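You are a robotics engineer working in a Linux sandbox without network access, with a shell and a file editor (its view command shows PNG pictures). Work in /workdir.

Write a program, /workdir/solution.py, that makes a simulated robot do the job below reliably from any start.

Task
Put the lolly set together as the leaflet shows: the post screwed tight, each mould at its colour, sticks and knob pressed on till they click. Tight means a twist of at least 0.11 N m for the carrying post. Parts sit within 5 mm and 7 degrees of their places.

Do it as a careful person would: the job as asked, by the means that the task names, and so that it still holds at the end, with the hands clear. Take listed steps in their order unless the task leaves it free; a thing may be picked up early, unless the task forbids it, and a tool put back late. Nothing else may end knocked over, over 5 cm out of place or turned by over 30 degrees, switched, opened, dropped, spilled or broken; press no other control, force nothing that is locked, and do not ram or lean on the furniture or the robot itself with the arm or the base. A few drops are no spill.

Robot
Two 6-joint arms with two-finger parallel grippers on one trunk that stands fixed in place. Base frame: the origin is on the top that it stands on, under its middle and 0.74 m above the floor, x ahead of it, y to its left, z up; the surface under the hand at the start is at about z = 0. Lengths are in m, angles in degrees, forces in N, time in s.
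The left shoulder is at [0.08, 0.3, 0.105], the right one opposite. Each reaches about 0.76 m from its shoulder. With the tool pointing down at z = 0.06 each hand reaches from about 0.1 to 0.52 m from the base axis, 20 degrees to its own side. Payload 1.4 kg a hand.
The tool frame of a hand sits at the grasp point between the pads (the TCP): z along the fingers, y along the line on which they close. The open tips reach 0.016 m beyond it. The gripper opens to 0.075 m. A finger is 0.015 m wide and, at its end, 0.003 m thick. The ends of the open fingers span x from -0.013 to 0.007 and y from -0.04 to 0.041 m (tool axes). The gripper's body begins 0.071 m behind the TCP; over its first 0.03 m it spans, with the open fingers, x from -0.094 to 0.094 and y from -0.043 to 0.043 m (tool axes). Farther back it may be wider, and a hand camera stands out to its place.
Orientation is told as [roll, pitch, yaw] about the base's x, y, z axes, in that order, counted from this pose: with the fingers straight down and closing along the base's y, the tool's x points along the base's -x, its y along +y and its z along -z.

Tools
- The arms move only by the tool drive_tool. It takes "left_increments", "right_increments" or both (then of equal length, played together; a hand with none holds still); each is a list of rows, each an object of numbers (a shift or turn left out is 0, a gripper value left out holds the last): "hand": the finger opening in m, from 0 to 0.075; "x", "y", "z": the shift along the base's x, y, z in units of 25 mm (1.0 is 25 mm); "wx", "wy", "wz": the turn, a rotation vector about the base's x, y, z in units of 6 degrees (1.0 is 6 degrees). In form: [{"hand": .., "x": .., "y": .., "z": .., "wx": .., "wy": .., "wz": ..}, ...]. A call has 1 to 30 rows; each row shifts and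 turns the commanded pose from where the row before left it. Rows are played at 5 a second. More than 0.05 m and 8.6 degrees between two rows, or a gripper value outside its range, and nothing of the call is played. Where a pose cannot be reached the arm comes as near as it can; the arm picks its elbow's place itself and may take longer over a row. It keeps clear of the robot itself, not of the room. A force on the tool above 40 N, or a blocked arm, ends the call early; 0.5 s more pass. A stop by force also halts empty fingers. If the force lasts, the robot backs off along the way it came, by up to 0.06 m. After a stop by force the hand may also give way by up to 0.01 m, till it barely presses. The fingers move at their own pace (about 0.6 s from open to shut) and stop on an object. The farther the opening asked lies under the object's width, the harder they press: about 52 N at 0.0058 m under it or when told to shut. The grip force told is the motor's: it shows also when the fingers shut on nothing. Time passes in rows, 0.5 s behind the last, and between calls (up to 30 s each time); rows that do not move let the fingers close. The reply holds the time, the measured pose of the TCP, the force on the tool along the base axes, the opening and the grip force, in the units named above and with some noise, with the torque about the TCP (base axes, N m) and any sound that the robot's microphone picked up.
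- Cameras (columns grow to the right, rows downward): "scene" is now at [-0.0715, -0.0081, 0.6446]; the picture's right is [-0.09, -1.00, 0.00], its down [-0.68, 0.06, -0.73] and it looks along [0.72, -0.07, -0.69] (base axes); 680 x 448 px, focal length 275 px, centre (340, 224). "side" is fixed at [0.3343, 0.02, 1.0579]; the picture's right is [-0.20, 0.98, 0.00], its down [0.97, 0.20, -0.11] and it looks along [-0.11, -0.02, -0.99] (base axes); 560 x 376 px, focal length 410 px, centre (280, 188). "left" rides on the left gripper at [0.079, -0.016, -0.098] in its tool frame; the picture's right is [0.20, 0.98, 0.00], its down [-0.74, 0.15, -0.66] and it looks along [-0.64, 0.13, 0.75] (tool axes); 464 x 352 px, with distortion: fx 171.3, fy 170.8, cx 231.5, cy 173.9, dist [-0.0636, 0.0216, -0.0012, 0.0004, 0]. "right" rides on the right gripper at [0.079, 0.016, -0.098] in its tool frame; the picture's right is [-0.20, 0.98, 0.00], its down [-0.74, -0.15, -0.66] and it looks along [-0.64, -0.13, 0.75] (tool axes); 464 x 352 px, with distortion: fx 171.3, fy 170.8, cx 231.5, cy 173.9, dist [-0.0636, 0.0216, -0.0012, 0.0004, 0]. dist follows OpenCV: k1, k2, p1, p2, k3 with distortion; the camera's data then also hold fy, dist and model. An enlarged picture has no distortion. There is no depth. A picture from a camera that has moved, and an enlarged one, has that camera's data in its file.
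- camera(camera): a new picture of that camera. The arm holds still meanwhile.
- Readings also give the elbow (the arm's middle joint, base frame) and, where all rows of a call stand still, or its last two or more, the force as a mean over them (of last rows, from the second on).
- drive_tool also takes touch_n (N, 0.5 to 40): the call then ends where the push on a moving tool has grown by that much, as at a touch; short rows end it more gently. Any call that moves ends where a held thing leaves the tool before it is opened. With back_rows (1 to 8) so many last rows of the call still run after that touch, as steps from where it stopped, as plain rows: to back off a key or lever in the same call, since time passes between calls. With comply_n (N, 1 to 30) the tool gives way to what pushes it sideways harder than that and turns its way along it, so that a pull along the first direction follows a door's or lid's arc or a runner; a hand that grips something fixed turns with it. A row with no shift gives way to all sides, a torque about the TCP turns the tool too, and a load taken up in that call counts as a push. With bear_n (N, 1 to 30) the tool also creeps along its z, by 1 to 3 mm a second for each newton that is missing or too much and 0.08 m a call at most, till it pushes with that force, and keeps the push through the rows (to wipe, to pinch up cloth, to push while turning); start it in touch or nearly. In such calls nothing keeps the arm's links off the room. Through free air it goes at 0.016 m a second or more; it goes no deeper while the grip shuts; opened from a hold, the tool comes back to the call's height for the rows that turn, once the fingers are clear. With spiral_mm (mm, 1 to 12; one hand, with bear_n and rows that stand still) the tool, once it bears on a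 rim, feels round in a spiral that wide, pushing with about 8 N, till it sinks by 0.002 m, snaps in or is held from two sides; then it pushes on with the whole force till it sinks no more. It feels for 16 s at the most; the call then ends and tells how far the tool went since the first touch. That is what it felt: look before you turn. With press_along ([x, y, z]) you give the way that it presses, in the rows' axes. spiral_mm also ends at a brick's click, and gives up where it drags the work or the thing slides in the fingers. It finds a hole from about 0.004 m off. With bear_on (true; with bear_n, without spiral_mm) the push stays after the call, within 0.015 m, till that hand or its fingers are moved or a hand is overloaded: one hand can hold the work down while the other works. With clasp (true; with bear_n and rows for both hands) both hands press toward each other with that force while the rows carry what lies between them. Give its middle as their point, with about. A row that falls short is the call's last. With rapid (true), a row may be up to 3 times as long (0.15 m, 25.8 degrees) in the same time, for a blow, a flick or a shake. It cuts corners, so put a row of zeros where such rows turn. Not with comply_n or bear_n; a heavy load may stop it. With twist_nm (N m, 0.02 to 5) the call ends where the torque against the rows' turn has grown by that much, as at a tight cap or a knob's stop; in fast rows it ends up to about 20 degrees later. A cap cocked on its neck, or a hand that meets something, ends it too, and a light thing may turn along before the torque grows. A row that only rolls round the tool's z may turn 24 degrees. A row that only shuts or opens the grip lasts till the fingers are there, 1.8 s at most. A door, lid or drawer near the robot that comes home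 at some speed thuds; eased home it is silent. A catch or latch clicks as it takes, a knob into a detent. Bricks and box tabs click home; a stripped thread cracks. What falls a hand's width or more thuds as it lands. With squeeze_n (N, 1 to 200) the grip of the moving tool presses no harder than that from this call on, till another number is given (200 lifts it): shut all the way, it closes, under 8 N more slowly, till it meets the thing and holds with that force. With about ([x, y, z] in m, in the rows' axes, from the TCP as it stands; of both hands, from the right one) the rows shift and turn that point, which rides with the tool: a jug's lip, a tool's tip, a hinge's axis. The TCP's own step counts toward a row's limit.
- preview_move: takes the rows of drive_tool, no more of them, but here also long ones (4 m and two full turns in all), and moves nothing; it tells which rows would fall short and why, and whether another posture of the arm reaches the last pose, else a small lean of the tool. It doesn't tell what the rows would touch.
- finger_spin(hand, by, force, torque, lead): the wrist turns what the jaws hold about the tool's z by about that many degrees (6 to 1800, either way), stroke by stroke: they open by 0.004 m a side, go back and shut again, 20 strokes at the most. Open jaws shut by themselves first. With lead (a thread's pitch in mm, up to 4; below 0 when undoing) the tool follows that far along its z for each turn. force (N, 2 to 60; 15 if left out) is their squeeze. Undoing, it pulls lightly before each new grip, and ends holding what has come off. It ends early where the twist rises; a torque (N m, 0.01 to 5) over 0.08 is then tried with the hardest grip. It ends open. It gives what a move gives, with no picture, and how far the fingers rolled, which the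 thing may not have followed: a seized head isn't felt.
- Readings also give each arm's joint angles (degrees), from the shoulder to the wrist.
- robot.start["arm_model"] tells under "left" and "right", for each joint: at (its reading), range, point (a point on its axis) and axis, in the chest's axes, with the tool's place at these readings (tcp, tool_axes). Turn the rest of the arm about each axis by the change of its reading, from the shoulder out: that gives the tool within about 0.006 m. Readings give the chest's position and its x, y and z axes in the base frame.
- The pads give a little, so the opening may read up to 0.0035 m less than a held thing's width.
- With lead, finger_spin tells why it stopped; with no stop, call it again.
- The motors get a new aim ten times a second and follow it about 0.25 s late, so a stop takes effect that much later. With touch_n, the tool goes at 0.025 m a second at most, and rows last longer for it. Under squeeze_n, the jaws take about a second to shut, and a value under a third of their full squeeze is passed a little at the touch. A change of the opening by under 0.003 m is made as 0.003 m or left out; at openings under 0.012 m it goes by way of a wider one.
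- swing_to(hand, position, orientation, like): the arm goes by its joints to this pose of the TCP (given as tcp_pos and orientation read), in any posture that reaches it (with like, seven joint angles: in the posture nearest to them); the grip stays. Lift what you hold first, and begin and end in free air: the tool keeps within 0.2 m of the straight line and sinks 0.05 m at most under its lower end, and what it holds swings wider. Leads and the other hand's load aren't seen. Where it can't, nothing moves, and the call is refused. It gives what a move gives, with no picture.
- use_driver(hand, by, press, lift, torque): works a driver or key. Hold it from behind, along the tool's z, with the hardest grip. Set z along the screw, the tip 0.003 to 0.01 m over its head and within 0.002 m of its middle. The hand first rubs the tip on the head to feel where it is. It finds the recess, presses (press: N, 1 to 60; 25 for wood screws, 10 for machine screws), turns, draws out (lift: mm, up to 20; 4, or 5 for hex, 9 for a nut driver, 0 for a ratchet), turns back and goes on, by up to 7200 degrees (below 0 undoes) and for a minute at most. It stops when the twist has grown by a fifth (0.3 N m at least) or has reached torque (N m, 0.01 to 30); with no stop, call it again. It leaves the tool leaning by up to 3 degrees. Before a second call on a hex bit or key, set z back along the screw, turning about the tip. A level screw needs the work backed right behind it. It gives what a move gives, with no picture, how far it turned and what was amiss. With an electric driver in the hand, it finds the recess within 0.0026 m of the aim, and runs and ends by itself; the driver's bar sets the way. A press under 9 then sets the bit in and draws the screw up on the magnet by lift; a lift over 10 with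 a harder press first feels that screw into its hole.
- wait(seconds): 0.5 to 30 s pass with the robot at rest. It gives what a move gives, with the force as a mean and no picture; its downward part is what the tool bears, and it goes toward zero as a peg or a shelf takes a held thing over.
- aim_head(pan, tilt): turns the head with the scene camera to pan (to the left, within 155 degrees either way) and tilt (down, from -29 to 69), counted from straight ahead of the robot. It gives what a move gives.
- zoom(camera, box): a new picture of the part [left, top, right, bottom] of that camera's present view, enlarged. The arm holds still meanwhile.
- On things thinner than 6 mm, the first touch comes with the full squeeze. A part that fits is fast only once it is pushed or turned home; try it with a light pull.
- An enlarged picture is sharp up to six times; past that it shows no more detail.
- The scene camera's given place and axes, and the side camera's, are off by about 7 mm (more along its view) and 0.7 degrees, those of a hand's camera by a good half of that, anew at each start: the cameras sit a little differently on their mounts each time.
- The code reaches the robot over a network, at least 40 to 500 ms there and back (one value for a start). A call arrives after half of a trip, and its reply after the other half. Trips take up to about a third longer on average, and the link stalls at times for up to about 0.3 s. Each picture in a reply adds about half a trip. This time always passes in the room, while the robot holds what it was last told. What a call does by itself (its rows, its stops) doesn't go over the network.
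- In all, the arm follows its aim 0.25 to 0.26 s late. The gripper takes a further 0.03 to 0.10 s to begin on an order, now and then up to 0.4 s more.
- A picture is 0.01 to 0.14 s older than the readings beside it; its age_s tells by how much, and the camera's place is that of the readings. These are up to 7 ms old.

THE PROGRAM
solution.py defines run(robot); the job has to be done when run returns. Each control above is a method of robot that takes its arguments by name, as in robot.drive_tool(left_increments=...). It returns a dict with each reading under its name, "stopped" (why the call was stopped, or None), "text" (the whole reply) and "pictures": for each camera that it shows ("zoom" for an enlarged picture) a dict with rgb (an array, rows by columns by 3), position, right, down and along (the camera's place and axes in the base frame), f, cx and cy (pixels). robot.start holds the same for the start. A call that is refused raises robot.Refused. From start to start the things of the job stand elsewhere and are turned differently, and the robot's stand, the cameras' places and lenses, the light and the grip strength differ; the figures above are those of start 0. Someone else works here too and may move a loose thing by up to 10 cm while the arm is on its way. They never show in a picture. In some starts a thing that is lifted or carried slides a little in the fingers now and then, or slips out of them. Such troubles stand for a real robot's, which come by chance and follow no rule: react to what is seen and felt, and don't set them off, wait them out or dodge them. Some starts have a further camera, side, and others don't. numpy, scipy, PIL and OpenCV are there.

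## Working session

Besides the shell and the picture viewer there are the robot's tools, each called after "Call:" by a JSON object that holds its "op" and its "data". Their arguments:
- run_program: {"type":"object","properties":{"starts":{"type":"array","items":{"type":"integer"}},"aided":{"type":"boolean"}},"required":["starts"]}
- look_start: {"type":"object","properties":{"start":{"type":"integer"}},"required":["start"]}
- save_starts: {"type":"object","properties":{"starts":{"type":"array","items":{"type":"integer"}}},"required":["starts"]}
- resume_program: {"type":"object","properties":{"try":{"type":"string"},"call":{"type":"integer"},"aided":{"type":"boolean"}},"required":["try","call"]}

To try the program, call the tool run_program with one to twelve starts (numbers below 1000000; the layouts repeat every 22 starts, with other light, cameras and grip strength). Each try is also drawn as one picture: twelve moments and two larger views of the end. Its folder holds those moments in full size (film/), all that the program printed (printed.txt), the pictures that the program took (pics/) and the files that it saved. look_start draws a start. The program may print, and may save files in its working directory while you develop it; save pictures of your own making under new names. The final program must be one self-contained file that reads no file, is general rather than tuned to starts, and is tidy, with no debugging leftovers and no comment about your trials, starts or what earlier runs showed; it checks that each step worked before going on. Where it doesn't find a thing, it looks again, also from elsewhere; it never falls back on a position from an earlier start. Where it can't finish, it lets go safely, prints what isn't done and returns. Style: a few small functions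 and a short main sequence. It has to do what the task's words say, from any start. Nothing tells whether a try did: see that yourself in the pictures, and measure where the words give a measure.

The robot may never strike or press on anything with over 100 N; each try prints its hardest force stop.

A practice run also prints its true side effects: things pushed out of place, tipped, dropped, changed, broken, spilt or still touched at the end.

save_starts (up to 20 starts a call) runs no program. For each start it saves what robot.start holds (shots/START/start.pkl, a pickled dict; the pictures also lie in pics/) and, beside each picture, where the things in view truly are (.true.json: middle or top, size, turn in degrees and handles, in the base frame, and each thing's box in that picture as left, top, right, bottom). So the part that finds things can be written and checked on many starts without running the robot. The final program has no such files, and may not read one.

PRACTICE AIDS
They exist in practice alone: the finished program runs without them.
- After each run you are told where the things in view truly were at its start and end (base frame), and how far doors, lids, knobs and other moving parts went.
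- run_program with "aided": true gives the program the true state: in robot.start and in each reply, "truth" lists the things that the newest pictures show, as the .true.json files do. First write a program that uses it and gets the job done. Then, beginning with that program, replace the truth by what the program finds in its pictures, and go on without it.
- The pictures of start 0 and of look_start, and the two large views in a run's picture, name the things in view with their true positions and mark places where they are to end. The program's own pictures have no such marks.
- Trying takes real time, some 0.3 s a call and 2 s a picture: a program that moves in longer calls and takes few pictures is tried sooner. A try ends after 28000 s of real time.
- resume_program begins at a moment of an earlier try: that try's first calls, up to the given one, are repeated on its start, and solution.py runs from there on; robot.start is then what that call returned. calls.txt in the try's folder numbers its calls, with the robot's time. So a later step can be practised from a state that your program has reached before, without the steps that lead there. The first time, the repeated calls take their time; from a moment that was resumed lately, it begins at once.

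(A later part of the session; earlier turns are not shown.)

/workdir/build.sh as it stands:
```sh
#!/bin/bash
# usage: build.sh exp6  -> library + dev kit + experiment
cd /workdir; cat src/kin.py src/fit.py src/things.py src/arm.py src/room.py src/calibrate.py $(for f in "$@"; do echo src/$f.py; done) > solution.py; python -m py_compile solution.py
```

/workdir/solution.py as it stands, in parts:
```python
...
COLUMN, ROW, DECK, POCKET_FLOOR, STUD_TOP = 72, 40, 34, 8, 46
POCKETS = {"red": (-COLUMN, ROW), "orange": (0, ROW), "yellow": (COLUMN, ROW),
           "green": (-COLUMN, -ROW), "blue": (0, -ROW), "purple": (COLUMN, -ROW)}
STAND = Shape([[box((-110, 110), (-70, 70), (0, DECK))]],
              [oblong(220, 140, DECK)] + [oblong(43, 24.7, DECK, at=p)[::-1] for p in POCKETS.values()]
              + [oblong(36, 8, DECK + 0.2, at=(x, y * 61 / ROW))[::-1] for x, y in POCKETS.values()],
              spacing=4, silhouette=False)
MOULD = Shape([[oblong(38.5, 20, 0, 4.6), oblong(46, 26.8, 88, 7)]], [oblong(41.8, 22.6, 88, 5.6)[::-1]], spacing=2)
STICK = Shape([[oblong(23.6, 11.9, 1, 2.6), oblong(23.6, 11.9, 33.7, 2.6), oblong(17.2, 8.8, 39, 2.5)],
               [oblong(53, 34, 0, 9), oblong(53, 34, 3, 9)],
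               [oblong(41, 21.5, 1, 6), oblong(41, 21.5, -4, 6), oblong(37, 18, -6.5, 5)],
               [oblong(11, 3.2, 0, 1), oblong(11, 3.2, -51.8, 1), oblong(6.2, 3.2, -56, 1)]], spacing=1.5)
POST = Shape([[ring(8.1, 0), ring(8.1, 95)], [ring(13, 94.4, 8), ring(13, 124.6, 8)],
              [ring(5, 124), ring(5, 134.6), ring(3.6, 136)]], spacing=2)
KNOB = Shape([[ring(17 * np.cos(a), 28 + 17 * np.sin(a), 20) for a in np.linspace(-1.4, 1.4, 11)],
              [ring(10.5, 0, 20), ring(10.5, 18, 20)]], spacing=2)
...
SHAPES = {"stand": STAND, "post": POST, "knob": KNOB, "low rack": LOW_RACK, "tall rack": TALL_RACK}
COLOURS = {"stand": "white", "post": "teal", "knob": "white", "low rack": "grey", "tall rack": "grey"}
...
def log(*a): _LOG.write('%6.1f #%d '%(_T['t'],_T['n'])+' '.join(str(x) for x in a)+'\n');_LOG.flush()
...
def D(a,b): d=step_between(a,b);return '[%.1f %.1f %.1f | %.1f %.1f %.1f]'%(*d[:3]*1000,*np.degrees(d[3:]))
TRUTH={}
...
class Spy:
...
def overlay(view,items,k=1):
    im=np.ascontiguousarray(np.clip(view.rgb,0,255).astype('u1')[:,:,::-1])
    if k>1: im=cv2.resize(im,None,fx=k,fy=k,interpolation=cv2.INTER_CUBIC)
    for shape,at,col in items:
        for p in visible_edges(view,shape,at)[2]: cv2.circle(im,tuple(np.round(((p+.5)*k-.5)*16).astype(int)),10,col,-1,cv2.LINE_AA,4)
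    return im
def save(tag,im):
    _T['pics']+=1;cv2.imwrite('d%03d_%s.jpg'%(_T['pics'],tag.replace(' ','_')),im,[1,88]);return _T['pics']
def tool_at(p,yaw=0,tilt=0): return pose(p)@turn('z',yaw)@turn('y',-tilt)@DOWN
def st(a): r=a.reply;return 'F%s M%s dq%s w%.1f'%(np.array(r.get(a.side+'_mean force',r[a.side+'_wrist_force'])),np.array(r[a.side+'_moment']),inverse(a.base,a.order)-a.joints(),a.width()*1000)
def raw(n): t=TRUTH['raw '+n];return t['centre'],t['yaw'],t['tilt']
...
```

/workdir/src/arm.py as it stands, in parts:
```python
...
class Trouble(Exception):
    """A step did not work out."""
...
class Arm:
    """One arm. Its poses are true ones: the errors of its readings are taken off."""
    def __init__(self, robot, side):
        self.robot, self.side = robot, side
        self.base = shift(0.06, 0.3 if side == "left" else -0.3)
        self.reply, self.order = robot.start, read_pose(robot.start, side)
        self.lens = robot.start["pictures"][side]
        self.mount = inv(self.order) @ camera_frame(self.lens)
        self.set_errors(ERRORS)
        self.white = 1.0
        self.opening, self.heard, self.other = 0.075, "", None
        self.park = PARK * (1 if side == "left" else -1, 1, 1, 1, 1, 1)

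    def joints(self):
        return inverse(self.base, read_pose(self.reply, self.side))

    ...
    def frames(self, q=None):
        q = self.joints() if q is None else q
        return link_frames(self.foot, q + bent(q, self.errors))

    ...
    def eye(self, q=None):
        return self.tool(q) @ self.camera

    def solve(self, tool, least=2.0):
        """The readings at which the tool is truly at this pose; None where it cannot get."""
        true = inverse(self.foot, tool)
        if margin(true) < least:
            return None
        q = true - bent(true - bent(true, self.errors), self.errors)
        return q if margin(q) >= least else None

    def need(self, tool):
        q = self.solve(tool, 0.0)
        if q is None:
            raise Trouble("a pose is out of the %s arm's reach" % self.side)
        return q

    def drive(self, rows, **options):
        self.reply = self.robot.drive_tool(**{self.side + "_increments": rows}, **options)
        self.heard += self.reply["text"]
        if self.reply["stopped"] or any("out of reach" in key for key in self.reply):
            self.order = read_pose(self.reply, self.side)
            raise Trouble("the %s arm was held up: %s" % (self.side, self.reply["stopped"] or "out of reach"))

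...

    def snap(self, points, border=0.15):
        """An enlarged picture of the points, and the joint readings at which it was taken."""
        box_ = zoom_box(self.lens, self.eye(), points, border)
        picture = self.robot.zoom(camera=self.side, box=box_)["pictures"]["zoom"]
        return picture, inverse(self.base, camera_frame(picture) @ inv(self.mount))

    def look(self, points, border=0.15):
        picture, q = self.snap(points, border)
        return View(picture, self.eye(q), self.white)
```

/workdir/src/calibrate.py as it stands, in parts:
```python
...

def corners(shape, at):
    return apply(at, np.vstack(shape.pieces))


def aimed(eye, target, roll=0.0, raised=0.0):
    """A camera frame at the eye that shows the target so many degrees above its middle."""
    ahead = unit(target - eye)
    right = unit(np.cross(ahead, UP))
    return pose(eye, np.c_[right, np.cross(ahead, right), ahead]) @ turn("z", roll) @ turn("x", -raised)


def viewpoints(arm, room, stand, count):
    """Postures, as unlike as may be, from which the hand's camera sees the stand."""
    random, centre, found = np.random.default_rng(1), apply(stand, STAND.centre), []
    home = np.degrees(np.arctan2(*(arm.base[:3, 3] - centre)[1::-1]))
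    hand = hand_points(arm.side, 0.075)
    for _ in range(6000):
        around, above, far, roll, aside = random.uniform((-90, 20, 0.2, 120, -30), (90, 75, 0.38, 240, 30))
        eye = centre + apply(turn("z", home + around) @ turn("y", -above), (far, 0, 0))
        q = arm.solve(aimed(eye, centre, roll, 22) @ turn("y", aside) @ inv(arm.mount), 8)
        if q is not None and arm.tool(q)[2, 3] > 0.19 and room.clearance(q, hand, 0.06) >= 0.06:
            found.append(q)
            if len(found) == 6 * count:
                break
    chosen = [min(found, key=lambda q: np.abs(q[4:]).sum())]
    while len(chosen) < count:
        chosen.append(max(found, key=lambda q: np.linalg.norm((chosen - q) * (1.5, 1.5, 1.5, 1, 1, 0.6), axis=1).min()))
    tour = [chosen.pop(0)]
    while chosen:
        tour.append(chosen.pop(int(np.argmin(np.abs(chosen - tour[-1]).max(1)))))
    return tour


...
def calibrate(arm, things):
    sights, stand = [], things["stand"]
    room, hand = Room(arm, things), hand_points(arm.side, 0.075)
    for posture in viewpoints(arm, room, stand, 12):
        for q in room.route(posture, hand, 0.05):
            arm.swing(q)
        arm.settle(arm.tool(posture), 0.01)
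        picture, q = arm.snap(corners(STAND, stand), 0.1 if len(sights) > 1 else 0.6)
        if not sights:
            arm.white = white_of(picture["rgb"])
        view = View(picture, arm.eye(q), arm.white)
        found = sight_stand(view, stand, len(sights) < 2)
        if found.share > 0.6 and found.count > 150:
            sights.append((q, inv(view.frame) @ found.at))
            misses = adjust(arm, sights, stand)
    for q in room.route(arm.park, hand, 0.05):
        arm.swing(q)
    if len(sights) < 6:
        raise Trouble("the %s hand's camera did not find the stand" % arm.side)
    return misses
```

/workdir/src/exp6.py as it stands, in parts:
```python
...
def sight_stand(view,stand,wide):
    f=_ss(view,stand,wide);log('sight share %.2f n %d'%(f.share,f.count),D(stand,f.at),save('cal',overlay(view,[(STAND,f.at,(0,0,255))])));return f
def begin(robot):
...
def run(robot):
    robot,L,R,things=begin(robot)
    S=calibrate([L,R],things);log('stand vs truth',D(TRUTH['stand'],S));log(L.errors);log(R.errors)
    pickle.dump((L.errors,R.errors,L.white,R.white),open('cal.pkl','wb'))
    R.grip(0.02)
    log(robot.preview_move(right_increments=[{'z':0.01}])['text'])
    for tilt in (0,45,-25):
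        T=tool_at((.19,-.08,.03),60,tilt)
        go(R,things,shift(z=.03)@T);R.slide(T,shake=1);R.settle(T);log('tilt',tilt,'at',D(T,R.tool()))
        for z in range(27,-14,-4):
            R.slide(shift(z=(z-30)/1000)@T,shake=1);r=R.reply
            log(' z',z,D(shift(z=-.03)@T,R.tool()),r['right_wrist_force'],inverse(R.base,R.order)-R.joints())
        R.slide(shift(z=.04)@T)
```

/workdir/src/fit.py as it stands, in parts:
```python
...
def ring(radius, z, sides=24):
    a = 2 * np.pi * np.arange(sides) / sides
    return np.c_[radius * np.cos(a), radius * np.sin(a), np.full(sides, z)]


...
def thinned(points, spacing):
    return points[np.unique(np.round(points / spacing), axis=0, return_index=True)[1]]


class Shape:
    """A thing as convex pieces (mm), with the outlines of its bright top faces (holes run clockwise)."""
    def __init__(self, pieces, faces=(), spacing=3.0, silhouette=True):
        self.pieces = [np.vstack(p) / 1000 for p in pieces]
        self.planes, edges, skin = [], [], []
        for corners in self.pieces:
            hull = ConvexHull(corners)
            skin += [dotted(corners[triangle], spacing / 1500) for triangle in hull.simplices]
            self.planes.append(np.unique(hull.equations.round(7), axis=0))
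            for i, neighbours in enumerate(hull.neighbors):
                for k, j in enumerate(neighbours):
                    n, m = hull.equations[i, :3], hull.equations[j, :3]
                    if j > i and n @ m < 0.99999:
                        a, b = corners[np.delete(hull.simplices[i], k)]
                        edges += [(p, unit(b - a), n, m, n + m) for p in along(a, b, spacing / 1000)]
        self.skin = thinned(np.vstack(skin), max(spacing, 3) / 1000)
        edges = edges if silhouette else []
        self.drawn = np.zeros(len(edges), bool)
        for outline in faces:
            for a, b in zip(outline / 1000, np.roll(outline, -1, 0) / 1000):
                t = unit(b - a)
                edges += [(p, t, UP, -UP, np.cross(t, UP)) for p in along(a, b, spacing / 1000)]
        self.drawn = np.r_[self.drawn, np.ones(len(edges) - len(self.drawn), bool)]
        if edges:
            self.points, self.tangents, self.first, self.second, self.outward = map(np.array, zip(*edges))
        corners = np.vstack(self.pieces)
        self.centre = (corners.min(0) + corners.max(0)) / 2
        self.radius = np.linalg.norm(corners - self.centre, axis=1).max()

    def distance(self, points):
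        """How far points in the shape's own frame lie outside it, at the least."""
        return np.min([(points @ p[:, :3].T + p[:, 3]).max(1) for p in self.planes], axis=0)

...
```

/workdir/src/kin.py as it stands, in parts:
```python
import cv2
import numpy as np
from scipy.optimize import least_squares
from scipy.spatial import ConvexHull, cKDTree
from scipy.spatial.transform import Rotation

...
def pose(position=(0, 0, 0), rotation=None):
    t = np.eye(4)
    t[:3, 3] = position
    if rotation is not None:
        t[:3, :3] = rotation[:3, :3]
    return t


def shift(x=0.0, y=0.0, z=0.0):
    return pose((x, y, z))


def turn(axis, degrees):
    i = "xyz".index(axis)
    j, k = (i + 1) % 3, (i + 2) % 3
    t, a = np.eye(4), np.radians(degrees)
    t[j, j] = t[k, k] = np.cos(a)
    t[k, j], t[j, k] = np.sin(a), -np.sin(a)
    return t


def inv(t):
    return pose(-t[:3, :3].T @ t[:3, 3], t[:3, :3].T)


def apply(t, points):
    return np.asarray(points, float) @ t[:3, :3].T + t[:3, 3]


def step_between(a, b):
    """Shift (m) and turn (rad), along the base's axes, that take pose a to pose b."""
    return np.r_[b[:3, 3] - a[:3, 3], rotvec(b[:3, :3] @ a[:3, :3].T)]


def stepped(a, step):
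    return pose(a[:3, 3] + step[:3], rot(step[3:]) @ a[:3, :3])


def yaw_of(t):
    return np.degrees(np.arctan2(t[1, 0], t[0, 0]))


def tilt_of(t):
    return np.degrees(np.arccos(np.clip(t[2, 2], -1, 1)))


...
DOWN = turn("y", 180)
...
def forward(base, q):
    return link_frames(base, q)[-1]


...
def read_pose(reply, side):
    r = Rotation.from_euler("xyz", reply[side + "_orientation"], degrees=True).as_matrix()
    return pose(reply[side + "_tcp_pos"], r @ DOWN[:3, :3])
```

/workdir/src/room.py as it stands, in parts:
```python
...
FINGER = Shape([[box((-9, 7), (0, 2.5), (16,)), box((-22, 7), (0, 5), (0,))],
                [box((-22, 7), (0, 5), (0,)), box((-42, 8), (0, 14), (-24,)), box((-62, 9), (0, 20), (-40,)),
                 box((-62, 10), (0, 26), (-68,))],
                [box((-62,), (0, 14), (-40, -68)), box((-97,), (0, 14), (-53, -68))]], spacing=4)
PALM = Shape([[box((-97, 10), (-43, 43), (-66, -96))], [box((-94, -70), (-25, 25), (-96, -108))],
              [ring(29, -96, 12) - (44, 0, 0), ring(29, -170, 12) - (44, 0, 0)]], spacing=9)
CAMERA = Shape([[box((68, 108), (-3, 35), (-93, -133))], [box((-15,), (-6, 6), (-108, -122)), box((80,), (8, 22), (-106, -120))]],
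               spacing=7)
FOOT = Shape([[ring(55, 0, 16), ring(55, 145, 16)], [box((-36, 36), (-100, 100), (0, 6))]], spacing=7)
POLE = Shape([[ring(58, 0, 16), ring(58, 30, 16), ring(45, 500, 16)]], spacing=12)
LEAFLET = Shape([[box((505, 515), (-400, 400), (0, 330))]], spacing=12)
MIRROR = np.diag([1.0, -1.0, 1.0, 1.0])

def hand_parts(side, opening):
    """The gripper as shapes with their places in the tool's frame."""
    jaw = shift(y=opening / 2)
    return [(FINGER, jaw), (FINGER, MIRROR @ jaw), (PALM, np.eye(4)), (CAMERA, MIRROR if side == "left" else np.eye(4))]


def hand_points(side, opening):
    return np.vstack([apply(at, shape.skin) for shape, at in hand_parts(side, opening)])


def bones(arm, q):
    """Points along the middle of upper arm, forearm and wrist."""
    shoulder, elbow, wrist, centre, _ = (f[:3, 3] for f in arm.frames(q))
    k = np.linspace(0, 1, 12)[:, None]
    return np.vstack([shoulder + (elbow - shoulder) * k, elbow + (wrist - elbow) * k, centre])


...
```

```bash
cd /workdir
python - <<'E'
s=open('src/fit.py').read()
a=s.index('        corners = np.vstack(self.pieces)');b=s.index('    def distance')
s=s[:a]+'''        self.corners, self.tree = np.vstack(self.pieces), cKDTree(self.skin)
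        self.low, self.high = self.corners.min(0), self.corners.max(0)
        self.centre = (self.low + self.high) / 2
        self.radius = np.linalg.norm(self.corners - self.centre, axis=1).max()

    def gap(self, points, most):
        """How near points in the shape's own frame come to its skin, up to the most that matters."""
        near = points[((points > self.low - most) & (points < self.high + most)).all(1)]
        return min(most, self.tree.query(near, distance_upper_bound=most)[0].min()) if len(near) else most

'''+s[b:]
open('src/fit.py','w').write(s)
s=open('src/calibrate.py').read()
s=s.replace('''def corners(shape, at):
    return apply(at, np.vstack(shape.pieces))


''','').replace("corners(STAND, stand)","apply(stand, STAND.corners)")
s=s.replace('''        for q in room.route(posture, hand, 0.05):
            arm.swing(q)
''','''        room.travel(posture, hand, 0.05)
''').replace('''    for q in room.route(arm.park, hand, 0.05):
        arm.swing(q)
''','''    room.travel(arm.park, hand, 0.05)
''').replace("arm.tool(q)[2, 3] > 0.19","arm.tool(q)[2, 3] > 0.18")
open('src/calibrate.py','w').write(s)
s=open('src/kin.py').read()
s=s.replace('''def turn(axis''','''def raised(t, height):
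    return shift(z=height) @ t


def turn(axis''')
s=s.replace("import cv2\n","import heapq\nimport itertools\n\nimport cv2\n")
open('src/kin.py','w').write(s)
s=open('src/calibrate.py').read()
s=s.replace("roll=0.0, raised=0.0","roll, above").replace('turn("x", -raised)','turn("x", -above)')
open('src/calibrate.py','w').write(s)

s=open('src/arm.py').read()
s=s.replace('''SHAKE =''','''GIVE = np.array([0.74, 0.74, 0.74, 5.9, 6.4, 6.2])  # degrees that each joint yields to a newton metre
SHAKE =''')
a=s.index('    def drive(');b=s.index('    def snap(')
s=s[:a]+'''    def levers(self, q):
        """How far the tool sinks, in metres a radian, as each joint turns."""
        return (forward(self.base, q)[2, 3] - np.array([forward(self.base, q + e)[2, 3] for e in np.eye(6) * 0.1])) / np.radians(0.1)

    def leaning(self, q, push):
        """The pose to order for the soft joints to stay at q while the tool pushes straight down with so many newtons."""
        return forward(self.base, q + push * self.levers(q) * GIVE if push else q)

    def take_stock(self):
        self.aim = self.joints()
        self.order = self.leaning(self.aim, self.push)

    def drive(self, rows, **options):
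        self.reply = self.robot.drive_tool(**{self.side + "_increments": rows}, **options)
        self.clicked |= "click" in self.reply["text"]
        if self.reply["stopped"] or any("out of reach" in key for key in self.reply):
            self.push = 0.0
            self.take_stock()
            raise Trouble("the %s arm was held up: %s" % (self.side, self.reply["stopped"] or "out of reach"))

    def play(self, postures, push=None):
        """Run through joint postures, one a row, while the downward push changes to a new value."""
        rows, pushes = [], np.linspace(self.push, self.push if push is None else push, len(postures) + 1)[1:]
        for self.aim, self.push in zip(postures, pushes):
            step = step_between(self.order, self.leaning(self.aim, self.push))
            parts = int(max(np.linalg.norm(step[:3]) / 0.045, np.linalg.norm(step[3:]) / 0.14)) + 1
            values = np.r_[step[:3] / 0.025, np.degrees(step[3:]) / 6] / parts
            rows += [dict(zip(("x", "y", "z", "wx", "wy", "wz"), values.tolist()))] * parts
            self.order = stepped(self.order, step)
        for first in range(0, len(rows), 30):
            self.drive(rows[first:first + 30])

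    def swing(self, goal):
        """Go by the joints to a posture, starting and ending gently."""
        start = self.aim
        far = np.linalg.norm(self.tool(goal)[:3, 3] - self.tool(start)[:3, 3])
        rows = int(max(np.abs(goal - start).max() / 4, far / 0.02)) + 2
        self.play([start + (goal - start) * (1 - np.cos(np.pi * k / rows)) / 2 for k in range(1, rows + 1)])

    def follow(self, tools, pace=0.005, shake=0.0, push=None):
        """Go straight from pose to pose, so many metres a row. Shaking frees the joints from their friction."""
        line = []
        for start, end in zip([self.tool(self.aim)] + tools, tools):
            step = step_between(start, end)
            rows = int(max(np.linalg.norm(step[:3]), 0.15 * np.linalg.norm(step[3:])) / pace) + 1
            line += [self.need(stepped(start, step * k / rows)) for k in range(1, rows + 1)]
        sizes = np.r_[np.ones(len(line)), np.linspace(0.9, 0.3, 6), 0] * shake if shake else np.zeros(len(line))
        self.play([line[min(k, len(line) - 1)] + SHAKE * size * (-1) ** k for k, size in enumerate(sizes)], push)

    def slide(self, tool, **manner):
        self.follow([tool], **manner)

    def miss(self, tool):
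        step = step_between(self.tool(), tool)
        return np.linalg.norm(step[:3]) + 0.05 * np.linalg.norm(step[3:])

    def settle(self, tool, within=0.0012):
        """Come to rest at a pose in free air, as closely as the joints' friction lets the arm."""
        goal = self.need(tool)
        for _ in range(4):
            self.play([goal + SHAKE * size * (-1) ** k for k, size in enumerate(np.r_[np.linspace(1, 0.2, 10), 0])])
            self.take_stock()
            if self.miss(tool) < within:
                break

    def grip(self, opening):
        self.drive([{"hand": float(np.clip(opening, 0, 0.075))}] + [{}] * 2)

'''+s[b:]
s=s.replace('''        self.reply, self.order = robot.start, read_pose(robot.start, side)
        self.lens = robot.start["pictures"][side]
''','''        self.reply, self.lens, self.push = robot.start, robot.start["pictures"][side], 0.0
        self.take_stock()
''').replace('''        self.white = 1.0
        self.opening, self.heard, self.other = 0.075, "", None
''','''        self.white, self.clicked, self.other = 1.0, False, None
        self.holds, self.held = None, None
''')
open('src/arm.py','w').write(s)

s=open('src/room.py').read()
s=s[:s.index('def bones')]
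s=s.replace("MIRROR =","LINK = Shape([[ring(50 * np.cos(a), 50 * np.sin(a), 10) for a in np.linspace(-1.3, 1.3, 5)]], spacing=12)\nMIRROR =")
s+='''def bones(arm, q=None):
    """Points along the middle of upper arm, forearm and wrist."""
    shoulder, elbow, wrist, centre, _ = (f[:3, 3] for f in arm.frames(q))
    k = np.linspace(0, 1, 12)[:, None]
    return np.vstack([shoulder + (elbow - shoulder) * k, elbow + (wrist - elbow) * k, centre])


def arm_bodies(arm):
    """An arm as it stands, as shapes with their places."""
    tool = arm.tool()
    return ([(shape, tool @ at) for shape, at in hand_parts(arm.side, arm.width())]
            + [(LINK, pose(point)) for point in bones(arm)[::2]])


class Room:
    """All that one arm has to keep clear of."""

    def __init__(self, arm, things, without=()):
        self.arm = arm
        bodies = [(FOOT, arm.foot), (FOOT, arm.other.foot), (POLE, np.eye(4)), (LEAFLET, np.eye(4))] + arm_bodies(arm.other)
        bodies += [(SHAPES[name], at) for name, at in things.items() if name not in without]
        self.bodies = [(shape, inv(at)) for shape, at in bodies]
        boxes = [apply(at, shape.corners) for shape, at in bodies]
        self.lows, self.highs = np.array([b.min(0) for b in boxes]), np.array([b.max(0) for b in boxes])

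    def gap(self, points, most, first=0):
        """How near the points come to the table or any body from the first on, up to the most that matters."""
        low, high = points.min(0), points.max(0)
        most = min(most, low[2])
        for k in np.flatnonzero(((self.lows < high + most) & (self.highs > low - most)).all(1)):
            if k >= first and most > 0:
                most = self.bodies[k][0].gap(apply(self.bodies[k][1], points), most)
        return most

    def clearance(self, q, carried, most):
        """The same for the arm in a posture, with points that ride on its tool."""
        points, links = apply(self.arm.tool(q), carried), bones(self.arm, q)
        to_itself = cdist(points[::7], links[:19]).min() - 0.035
        return min(self.gap(points, most), self.gap(links[6:], most + 0.045, first=1) - 0.045, to_itself)

    def passable(self, a, b, carried, ends, wanted):
        """Whether the way by the joints from a to b keeps the wanted gap, or nearly that of the end it is close to."""
        count = int(np.abs(b - a).max() / 1.5) + 2
        for k in np.random.default_rng(0).permutation(count):
            q = a + (b - a) * k / (count - 1)
            least = min([wanted] + [gap - 0.002 + 0.0007 * np.abs(q - end).max() for end, gap in ends])
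            if self.clearance(q, carried, wanted) < least:
                return False
        return True

    def route(self, goal, carried, wanted):
        """Postures that lead from the present one to the goal, by way of others tried at random."""
        arm, random = self.arm, np.random.default_rng(0)
        ends = [(q, self.clearance(q, carried, wanted)) for q in (arm.aim, goal)]
        if self.passable(arm.aim, goal, carried, ends, wanted):
            return [goal]
        trees = [[[arm.aim]], [[goal]]]
        for attempt in range(600):
            a, b = (tree[random.integers(len(tree))][-1] for tree in trees)
            wide = min(1.0, 0.3 + attempt / 40)
            step = wide * random.normal((0, 0, 0.09, 0, 0, 0), (0.06, 0.06, 0.04, 0.3, 0.3, 0.3))
            via = arm.solve(stepped(arm.tool(a + (b - a) * random.choice([0, 0.5, 1])), step))
            if via is None or self.clearance(via, carried, wanted) < wanted:
                continue
            ways = [next((way + [via] for way in sorted(tree, key=lambda way: np.abs(way[-1] - via).max() + 30 * len(way))[:4]
                          if self.passable(way[-1], via, carried, ends, wanted)), None) for tree in trees]
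            if ways[0] and ways[1]:
                return ways[0][1:] + ways[1][-2::-1]
            for tree, way in zip(trees, ways):
                tree += [way] if way else []
        raise Trouble("there is no free way for the %s arm" % arm.side)

    def travel(self, goal, carried, wanted=0.02):
        for q in self.route(goal, carried, wanted):
            self.arm.swing(q)
'''
open('src/room.py','w').write(s)
s=open('src/kin.py').read()
s=s.replace("from scipy.spatial.transform","from scipy.spatial.distance import cdist\nfrom scipy.spatial.transform")
open('src/kin.py','w').write(s)
E
cat > src/grips.py <<'E'

# ---------------------------------------------------------------- how the parts are held and where they belong

PLAY = 0.016  # how much wider than a part the fingers stand when they come and go


class Grip:
    """A way to hold a part: the tool's poses in the part's frame that its symmetry makes alike."""

    def __init__(self, tool, copies, width, cost):
        self.tools = [turn("z", 360 * k / copies) @ tool for k in range(copies)]
        self.width, self.cost = width, cost


class Kind:
    """A kind of part. It is gripped at a height across one of its widths and lifted by so much; entry is how far above
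    its seat it meets its host, and it clicks home if it is a push fit (all in mm)."""

    def __init__(self, shape, copies, height, widths, lift, entry, push_fit):
        self.shape, self.copies, self.push_fit = shape, copies, push_fit
        self.lift, self.entry = lift / 1000, entry / 1000
        self.grips = []
        for (yaw, width), tilt, back in itertools.product(widths.items(), range(-100, 101, 5), (0, 9)):
            tool = shift(z=height / 1000) @ turn("z", yaw) @ turn("y", -tilt) @ DOWN @ shift(x=0.002, z=-back / 1000)
            clear = shape.distance(apply(tool, hand_points("left", width / 1000 + 0.006)[::3])).min() > 0.002
            if clear and (tilt % 10 == 0 or 0 < tilt < 60):
                cost = abs(tilt - 20) / 30 + back / 4 + (yaw != 90) * 0.5
                self.grips.append(Grip(tool, copies, width / 1000, cost))
        self.grips.sort(key=lambda grip: grip.cost)


KINDS = {"post": Kind(POST, 8, 109, {22.5: 24}, 50, 12, False),
         "knob": Kind(KNOB, 16, 28, {90: 34}, 35, 12, True),
         "mould": Kind(MOULD, 2, 78, {90: 46, 0: 26.8}, 50, 26, False),
         "stick": Kind(STICK, 2, 26, {90: 23.6, 0: 11.9}, 72, 7, True)}
# Each part's host and its seat there.
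SEATS = {"post": ("stand", shift(z=DECK / 1000)), "knob": ("post", shift(z=0.1246))}
for _colour, _pocket in POCKETS.items():
    SEATS[_colour + " mould"] = ("stand", shift(_pocket[0] / 1000, _pocket[1] / 1000, POCKET_FLOOR / 1000))
    SEATS[_colour + " stick"] = (_colour + " mould", shift(z=0.088))


def kind_of(name):
    return KINDS[name.split()[-1]]


def seat_of(name, things):
    host, seat = SEATS[name]
    return things[host] @ seat


def seat_on_stand(name):
    host, seat = SEATS[name]
    return seat if host == "stand" else seat_on_stand(host) @ seat


def rate(room, tool, width, lift):
    """What it costs to come down on a pose, close or open the fingers and go up again; None if it cannot be done."""
    arm, postures, gap = room.arm, [], 0.012
    for height in (lift, 0, lift / 2, lift / 4):
        postures.insert(0, arm.solve(raised(tool, height), 5))
        if postures[0] is None:
            return None
    hand = both_openings(arm.side, width)
    for q in (postures[2], postures[3], postures[1], postures[0]):
        gap = room.clearance(q, hand, gap)
        if gap < 0.0025:
            return None
    return (0.012 - gap) * 150 + max(0, 15 - min(map(margin, postures))) / 12 + (postures[2][4] / 60) ** 2


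@functools.lru_cache(maxsize=None)
def both_openings(side, width):
    return thinned(np.vstack([hand_points(side, width), hand_points(side, width + PLAY)]), 0.002)


def best_hold(room, kind, grip, at):
    """Cost and pose, in the part's frame, of the best way to use a grip on a part at a pose; None if there is none."""
    costs = [(rate(room, at @ tool, grip.width, kind.lift), k) for k, tool in enumerate(grip.tools)
             if abs((at @ tool)[2, 1]) < 0.45]
    cost, k = min(((cost, k) for cost, k in costs if cost is not None), default=(None, None))
    return None if cost is None else (cost, grip.tools[k])


def best_transfer(rooms, kind, start, end):
    """The cheapest way to carry a part from one pose to another: cost, arm, grip, tool in the part's frame, end pose."""
    best = None
    for grip, room in itertools.product(kind.grips, rooms):
        if best and grip.cost >= best[0]:
            break
        first = best_hold(room, kind, grip, start)
        second = first and best_hold(room, kind, grip, end)
        if second and (not best or grip.cost + first[0] + second[0] < best[0]):
            best = (grip.cost + first[0] + second[0], room.arm, grip, first[1], end @ second[1] @ inv(first[1]))
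    return best
E
sed -i 's/^import heapq/import functools\nimport heapq/' src/kin.py
cat > src/skills.py <<'E'

# ---------------------------------------------------------------- handling the parts


class Cell:
    """The robot's arms, where the things are believed to be, and which parts are in their seats."""

    def __init__(self, robot):
        self.robot, self.things, self.seated = robot, {}, []
        self.arms = [Arm(robot, "left"), Arm(robot, "right")]
        self.arms[0].other, self.arms[1].other = self.arms[::-1]

    def room(self, arm, *without):
        return Room(arm, self.things, without + (arm.holds,))

    def place_stand(self, at):
        motion = at @ inv(self.things["stand"])
        for name in ["stand"] + self.seated:
            self.things[name] = motion @ self.things[name]


def travel(cell, arm, q):
    """Bring the arm, with what it holds, to a posture."""
    points = hand_points(arm.side, arm.width())
    if arm.holds:
        points = np.vstack([points, apply(arm.held, SHAPES[arm.holds].skin)])
    cell.room(arm).travel(q, points)


def park(cell, arm):
    if np.abs(arm.aim - arm.park).max() > 3:
        travel(cell, arm, arm.park)


def in_the_way(bodies, eye, shape, at):
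    """Those of the bodies that may hide a part of the shape from the eye."""
    sight = apply(at, shape.centre) - eye
    near = []
    for other, place in bodies:
        middle = apply(place, other.centre) - eye
        share = np.clip(middle @ sight / (sight @ sight), 0, 1)
        if np.linalg.norm(middle - share * sight) < other.radius + share * shape.radius:
            near.append((other, place, 0.0015 if other in (FINGER, PALM, CAMERA) else 0.0))
    return near


def view_of(cell, arm, name, at):
    """A close view of a thing from the hand's camera, which knows what stands in its way."""
    view = arm.look(apply(at, SHAPES[name].corners), 0.03 if name == "stand" else 0.2)
    bodies = [(SHAPES[other], arm.tool() @ arm.held if other == arm.holds else place)
              for other, place in cell.things.items() if other != name]
    bodies += [(shape, arm.tool() @ place) for shape, place in hand_parts(arm.side, arm.width())[:3]]
    view.blockers = in_the_way(bodies, view.frame[:3, 3], SHAPES[name], at)
    return view


def sight(cell, arm, name, slack, search=0.008):
    """Look where a thing exactly is, and note it."""
    at, shape = cell.things[name], SHAPES[name]
    found = fit([view_of(cell, arm, name, at)], shape, COLOURS[name], at, slack, pose(apply(at, shape.centre)), search)
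    if found.share < 0.4 or found.count < 25:
        raise Trouble("the %s is not where it was" % name)
    if name == "stand":
        cell.place_stand(found.at)
    else:
        cell.things[name] = found.at


def sight_held(cell, arm):
    """Look how the part lies in the fingers."""
    tool = arm.tool()
    at, shape = tool @ arm.held, SHAPES[arm.holds]
    found = fit([view_of(cell, arm, arm.holds, at)], shape, COLOURS[arm.holds], at, (2, 0.5, 2, 0.7, 3, 0.7), tool, 0.005)
    if found.share < 0.4 or found.count < 25:
        raise Trouble("the %s has shifted in the fingers" % arm.holds)
    arm.held = inv(tool) @ found.at


def reach_for(cell, arm, name, grip, hold):
    """Come down on a part and close the fingers on it."""
    kind = kind_of(name)
    park(cell, arm.other)
    arm.grip(grip.width + PLAY)
    above = raised(cell.things[name] @ hold, kind.lift)
    travel(cell, arm, arm.need(above))
    arm.settle(above, 0.004)
    sight(cell, arm, name, (5, 5, 1.5, 1.5, 1.5, 6))
    tool = cell.things[name] @ hold
    arm.slide(raised(tool, kind.lift), shake=1)
    arm.slide(tool, shake=0.8)
    arm.settle(tool, 0.0015)
    arm.grip(0)
    if abs(arm.width() - grip.width + 0.001) > 0.004:
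        raise Trouble("the fingers missed the %s" % name)
    arm.holds, arm.held = name, inv(hold)


def pick(cell, arm, name, grip, hold):
    reach_for(cell, arm, name, grip, hold)
    above = raised(arm.tool(arm.aim), kind_of(name).lift)
    arm.slide(above, shake=0.7)
    arm.settle(above, 0.004)
    sight_held(cell, arm)


def let_go(cell, arm):
    """Open the fingers and rise off the part."""
    name, tool = arm.holds, arm.tool()
    cell.things[name], arm.holds = tool @ arm.held, None
    arm.play([arm.joints()] * 3, push=0)
    arm.grip(arm.width() + PLAY)
    arm.slide(raised(tool, kind_of(name).lift), shake=0.5)


def insert(cell, arm, seat):
    """Bring the held part over its seat, aim by eye and lower it in."""
    name, kind = arm.holds, kind_of(arm.holds)
    host = SEATS[name][0]
    spin = inv(seat_of(name, cell.things)) @ seat

    def tool(height):
        return raised(seat_of(name, cell.things) @ spin, height) @ inv(arm.held)

    travel(cell, arm, arm.need(tool(kind.lift)))
    arm.settle(tool(kind.lift), 0.002)
    sight_held(cell, arm)
    sight(cell, arm, "stand", (4, 4, 1, 0.2, 0.2, 2))
    if host != "stand":
        sight(cell, arm, host, (1, 1, 0.5, 1, 1, 2), 0.003)
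    arm.slide(tool(kind.lift), shake=1)
    arm.slide(tool(kind.entry + 0.007), shake=1)
    arm.settle(tool(kind.entry + 0.007), 0.0008)
    arm.slide(tool(kind.entry - 0.006), pace=0.002, shake=0.8)
    arm.slide(tool(0), pace=0.003, shake=0.8)
    return tool(0)


def press_home(arm, tool):
    """Push straight down, harder and harder, till the held part clicks."""
    arm.clicked = False
    for push in range(4, 33, 4):
        arm.slide(tool, shake=0.6, push=push)
        if arm.clicked:
            break
    arm.slide(tool, shake=0.5, push=0)
    return arm.clicked
E
cat > src/expkit.py <<'E'
_fit=fit;TAG=['']
def fit(views,shape,colour,guess,slack,pivot=None,search=0.0,reach=0.004):
    f=_fit(views,shape,colour,guess,slack,pivot,search,reach)
    if TAG[0]:
        n=save(TAG[0],overlay(views[0],[(shape,guess,(255,0,0)),(shape,f.at,(0,0,255))],2));c=pose(shape.centre)
        tr=TRUTH.get(TAG[0].replace('held ',''))
        log('fit',TAG[0],'pic',n,'share %.2f n %d'%(f.share,f.count),'moved',D(guess@c,f.at@c),'vs truth',D(tr@c,f.at@c) if tr is not None else '')
        pickle.dump(dict(rgb=views[0].rgb.astype('f2'),f=views[0].f,middle=views[0].middle,frame=views[0].frame,tag=TAG[0],guess=guess,at=f.at,truth=tr,slack=slack,pivot=pivot,search=search,
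            blockers=[([k for k,v in globals().items() if v is b[0]][0],)+b[1:] for b in views[0].blockers]),open('v%03d.pkl'%n,'wb'))
    return f
def tagged(fn,tag):
    def g(*a,**k):
        TAG[0]=tag(*a)
        try: return fn(*a,**k)
        finally: TAG[0]=''
    return g
sight=tagged(sight,lambda c,a,n,*r:n);sight_held=tagged(sight_held,lambda c,a:'held '+a.holds)
_follow=Arm.follow
def follow(s,tools,**k):
    _follow(s,tools,**k);log('  slid',s.side[0],'z%.0f'%(tools[-1][2,3]*1000),D(tools[-1],s.tool()),st(s),'push %.0f'%s.push)
Arm.follow=follow
_route=Room.route
def route(s,*a):
    t=time.time();w=_route(s,*a);log('route',s.arm.side[0],len(w),'%.1fs'%(time.time()-t),w[-1].round());return w
Room.route=route
def begin(robot):
    cell=Cell(Spy(robot))
    for a in cell.arms:
        sg=1 if a.side=='left' else -1
        a.slide(tool_at((.38,sg*.29,.2),0,25),pace=.012);a.swing(a.need(tool_at((.3,sg*.29,.28),0,35)));a.swing(a.park)
    cell.robot.aim_head(pan=0,tilt=55);cell.robot.camera(camera='scene')
    cell.things={k:v for k,v in TRUTH.items() if k in SHAPES}
    return cell
E
cat > src/exp10.py <<'E'
def move(cell,name,arms):
    t=time.time();kind=kind_of(name);p=best_transfer([cell.room(a,name) for a in arms],kind,cell.things[name],seat_of(name,cell.things))
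    if p is None: log('NO PLAN',name);return
    cost,arm,grip,hold,seat=p;log('PLAN',name,arm.side,'cost %.1f'%cost,'tilt %.0f'%tilt_of(hold@DOWN),'w',grip.width,'%.1fs'%(time.time()-t))
    pick(cell,arm,name,grip,hold);return arm,insert(cell,arm,seat)
def run(robot):
    cell=begin(robot);L,R=cell.arms;things=cell.things
    for a in cell.arms: log(calibrate(a,things),a.errors)
    arm,T=move(cell,'post',[R]);log(raw('post'),raw('stand'))
    axis=pose(apply(things['stand'],(0,0,0)));mid=yaw_of(turn('z',np.degrees(np.arctan2(*(axis-R.base)[1::-1,3]))))
    T=R.tool();y0=yaw_of(T@DOWN);at=lambda y:axis@turn('z',y-y0)@inv(axis)@T;y=y0;end=mid-45;tight=False
    for k in range(16):
        R.slide(at(y),shake=.6,push=5)
        while y>end+1:
            y=max(end,y-(30 if k<10 else 10));R.follow([at(y+3),at(y)],pace=.007)
            if R.reply['right_moment'][2]>.25: tight=True;break
        if tight: break
        R.play([R.aim]*3,push=0);R.grip(.044);R.follow([at(a) for a in np.arange(end+10,end+91,10)],pace=.012);y=end+90
        T=raised(T,-.00037);R.settle(at(y),.002);R.grip(0)
    R.drive([{}]*3);log('tight',k,y,st(R));R.held=inv(R.tool())@seat_of('post',things);let_go(cell,R);cell.seated.append('post')
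    R.settle(R.tool(R.aim),.004);sight(cell,R,'stand',(4,4,1,.2,.2,5));log(TRUTH['raw post'])
    for name,a in (('knob',R),('yellow mould',L),('orange mould',L),('red mould',L),('green mould',L),('blue mould',L),('purple mould',L)):
        r=move(cell,name,[a])
        if r is None: continue
        if kind_of(name).push_fit: log('click',press_home(*r))
        let_go(cell,a);cell.seated.append(name);a.settle(a.tool(a.aim),.004);sight(cell,a,name,(2,2,2,2,2,3));log(raw(name))
    for name in [n for n in cell.seated if 'mould' in n]:
        name=name.replace('mould','stick');r=move(cell,name,[R,L])
        if r is None: continue
        a=r[0];log('click',press_home(*r));let_go(cell,a);cell.seated.append(name);a.settle(a.tool(a.aim),.004);sight(cell,a,name,(2,2,2,2,2,3));log(raw(name))
E
sed -i 's|src/calibrate.py|src/calibrate.py src/grips.py src/skills.py|' build.sh; ./build.sh devkit expkit exp10; python - <<'E'
import time,os;os.chdir('/tmp');t=time.time();g={};exec(open('/workdir/solution.py').read(),g);print(time.time()-t,{k:len(v.grips) for k,v in g['KINDS'].items()},len(g['hand_points']('left',.05)))
E
```

```text
1.9488611221313477 {'post': 54, 'knob': 54, 'mould': 108, 'stick': 92} 3059
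```

Call:
{"op": "run_program", "data": {"starts": [16], "aided": true}}

```text
start 16: the program crashed; ended at 633 s after 261 calls; force stops 0; side effects: ls knob is still touched; picture: runs/015_start16/film.png
truly, at the start (base frame, m): lolly stand middle [0.334, -0.007, 0.023], turned -148.0 degrees; red lolly mould middle [0.4, 0.245, 0.049], turned -90.0 degrees; orange lolly mould middle [0.32, 0.171, 0.049], turned -90.0 degrees; yellow lolly mould middle [0.4, 0.319, 0.049], turned -90.0 degrees; green lolly mould middle [0.32, 0.245, 0.049], turned -90.0 degrees; blue lolly mould middle [0.4, 0.171, 0.049], turned -90.0 degrees; purple lolly mould middle [0.32, 0.319, 0.049], turned -90.0 degrees; carrying post middle [0.436, -0.308, 0.072], turned -94.0 degrees; ball knob middle [0.442, -0.218, 0.056], turned -94.0 degrees; red lolly stick middle [0.271, -0.326, 0.056], turned -94.0 degrees; orange lolly stick middle [0.351, -0.331, 0.056], turned -94.0 degrees; yellow lolly stick middle [0.282, -0.178, 0.056], turned -94.0 degrees; green lolly stick middle [0.356, -0.258, 0.056], turned -94.0 degrees; blue lolly stick middle [0.277, -0.252, 0.056], turned -94.0 degrees; purple lolly stick middle [0.362, -0.184, 0.056], turned -94.0 degrees; tall drainer middle [0.361, -0.258, 0.032], turned -94.0 degrees
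truly, at the end (base frame, m): lolly stand middle [0.335, -0.006, 0.023], turned -153.0 degrees; red lolly mould middle [0.4, 0.245, 0.049], turned -90.0 degrees; orange lolly mould middle [0.32, 0.171, 0.049], turned -90.0 degrees; yellow lolly mould middle [0.4, 0.319, 0.049], turned -90.0 degrees; green lolly mould middle [0.32, 0.245, 0.049], turned -90.0 degrees; blue lolly mould middle [0.4, 0.171, 0.049], turned -90.0 degrees; purple lolly mould middle [0.32, 0.319, 0.049], turned -90.0 degrees; carrying post middle [0.335, -0.006, 0.102], turned -62.0 degrees; ball knob middle [0.441, -0.217, 0.092], turned -94.0 degrees; red lolly stick middle [0.271, -0.326, 0.056], turned -94.0 degrees; orange lolly stick middle [0.351, -0.331, 0.056], turned -94.0 degrees; yellow lolly stick middle [0.282, -0.178, 0.056], turned -94.0 degrees; green lolly stick middle [0.356, -0.258, 0.056], turned -94.0 degrees; blue lolly stick middle [0.276, -0.252, 0.056], turned -94.0 degrees; purple lolly stick middle [0.361, -0.184, 0.056], turned -94.0 degrees; tall drainer middle [0.361, -0.258, 0.032], turned -94.0 degrees
Traceback (most recent call last):
  File "solution.py", line 1089, in run
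    r=move(cell,name,[a])
  File "solution.py", line 1071, in move
    pick(cell,arm,name,grip,hold);return arm,insert(cell,arm,seat)
    ~~~~^^^^^^^^^^^^^^^^^^^^^^^^^
  File "solution.py", line 952, in pick
    sight_held(cell, arm)
    ~~~~~~~~~~^^^^^^^^^^^
  File "solution.py", line 1047, in g
    try: return fn(*a,**k)
                ~~^^^^^^^^
  File "solution.py", line 924, in sight_held
    raise Trouble("the %s has shifted in the fingers" % arm.holds)
<run_path>.Trouble: the knob has shifted in the fingers
```

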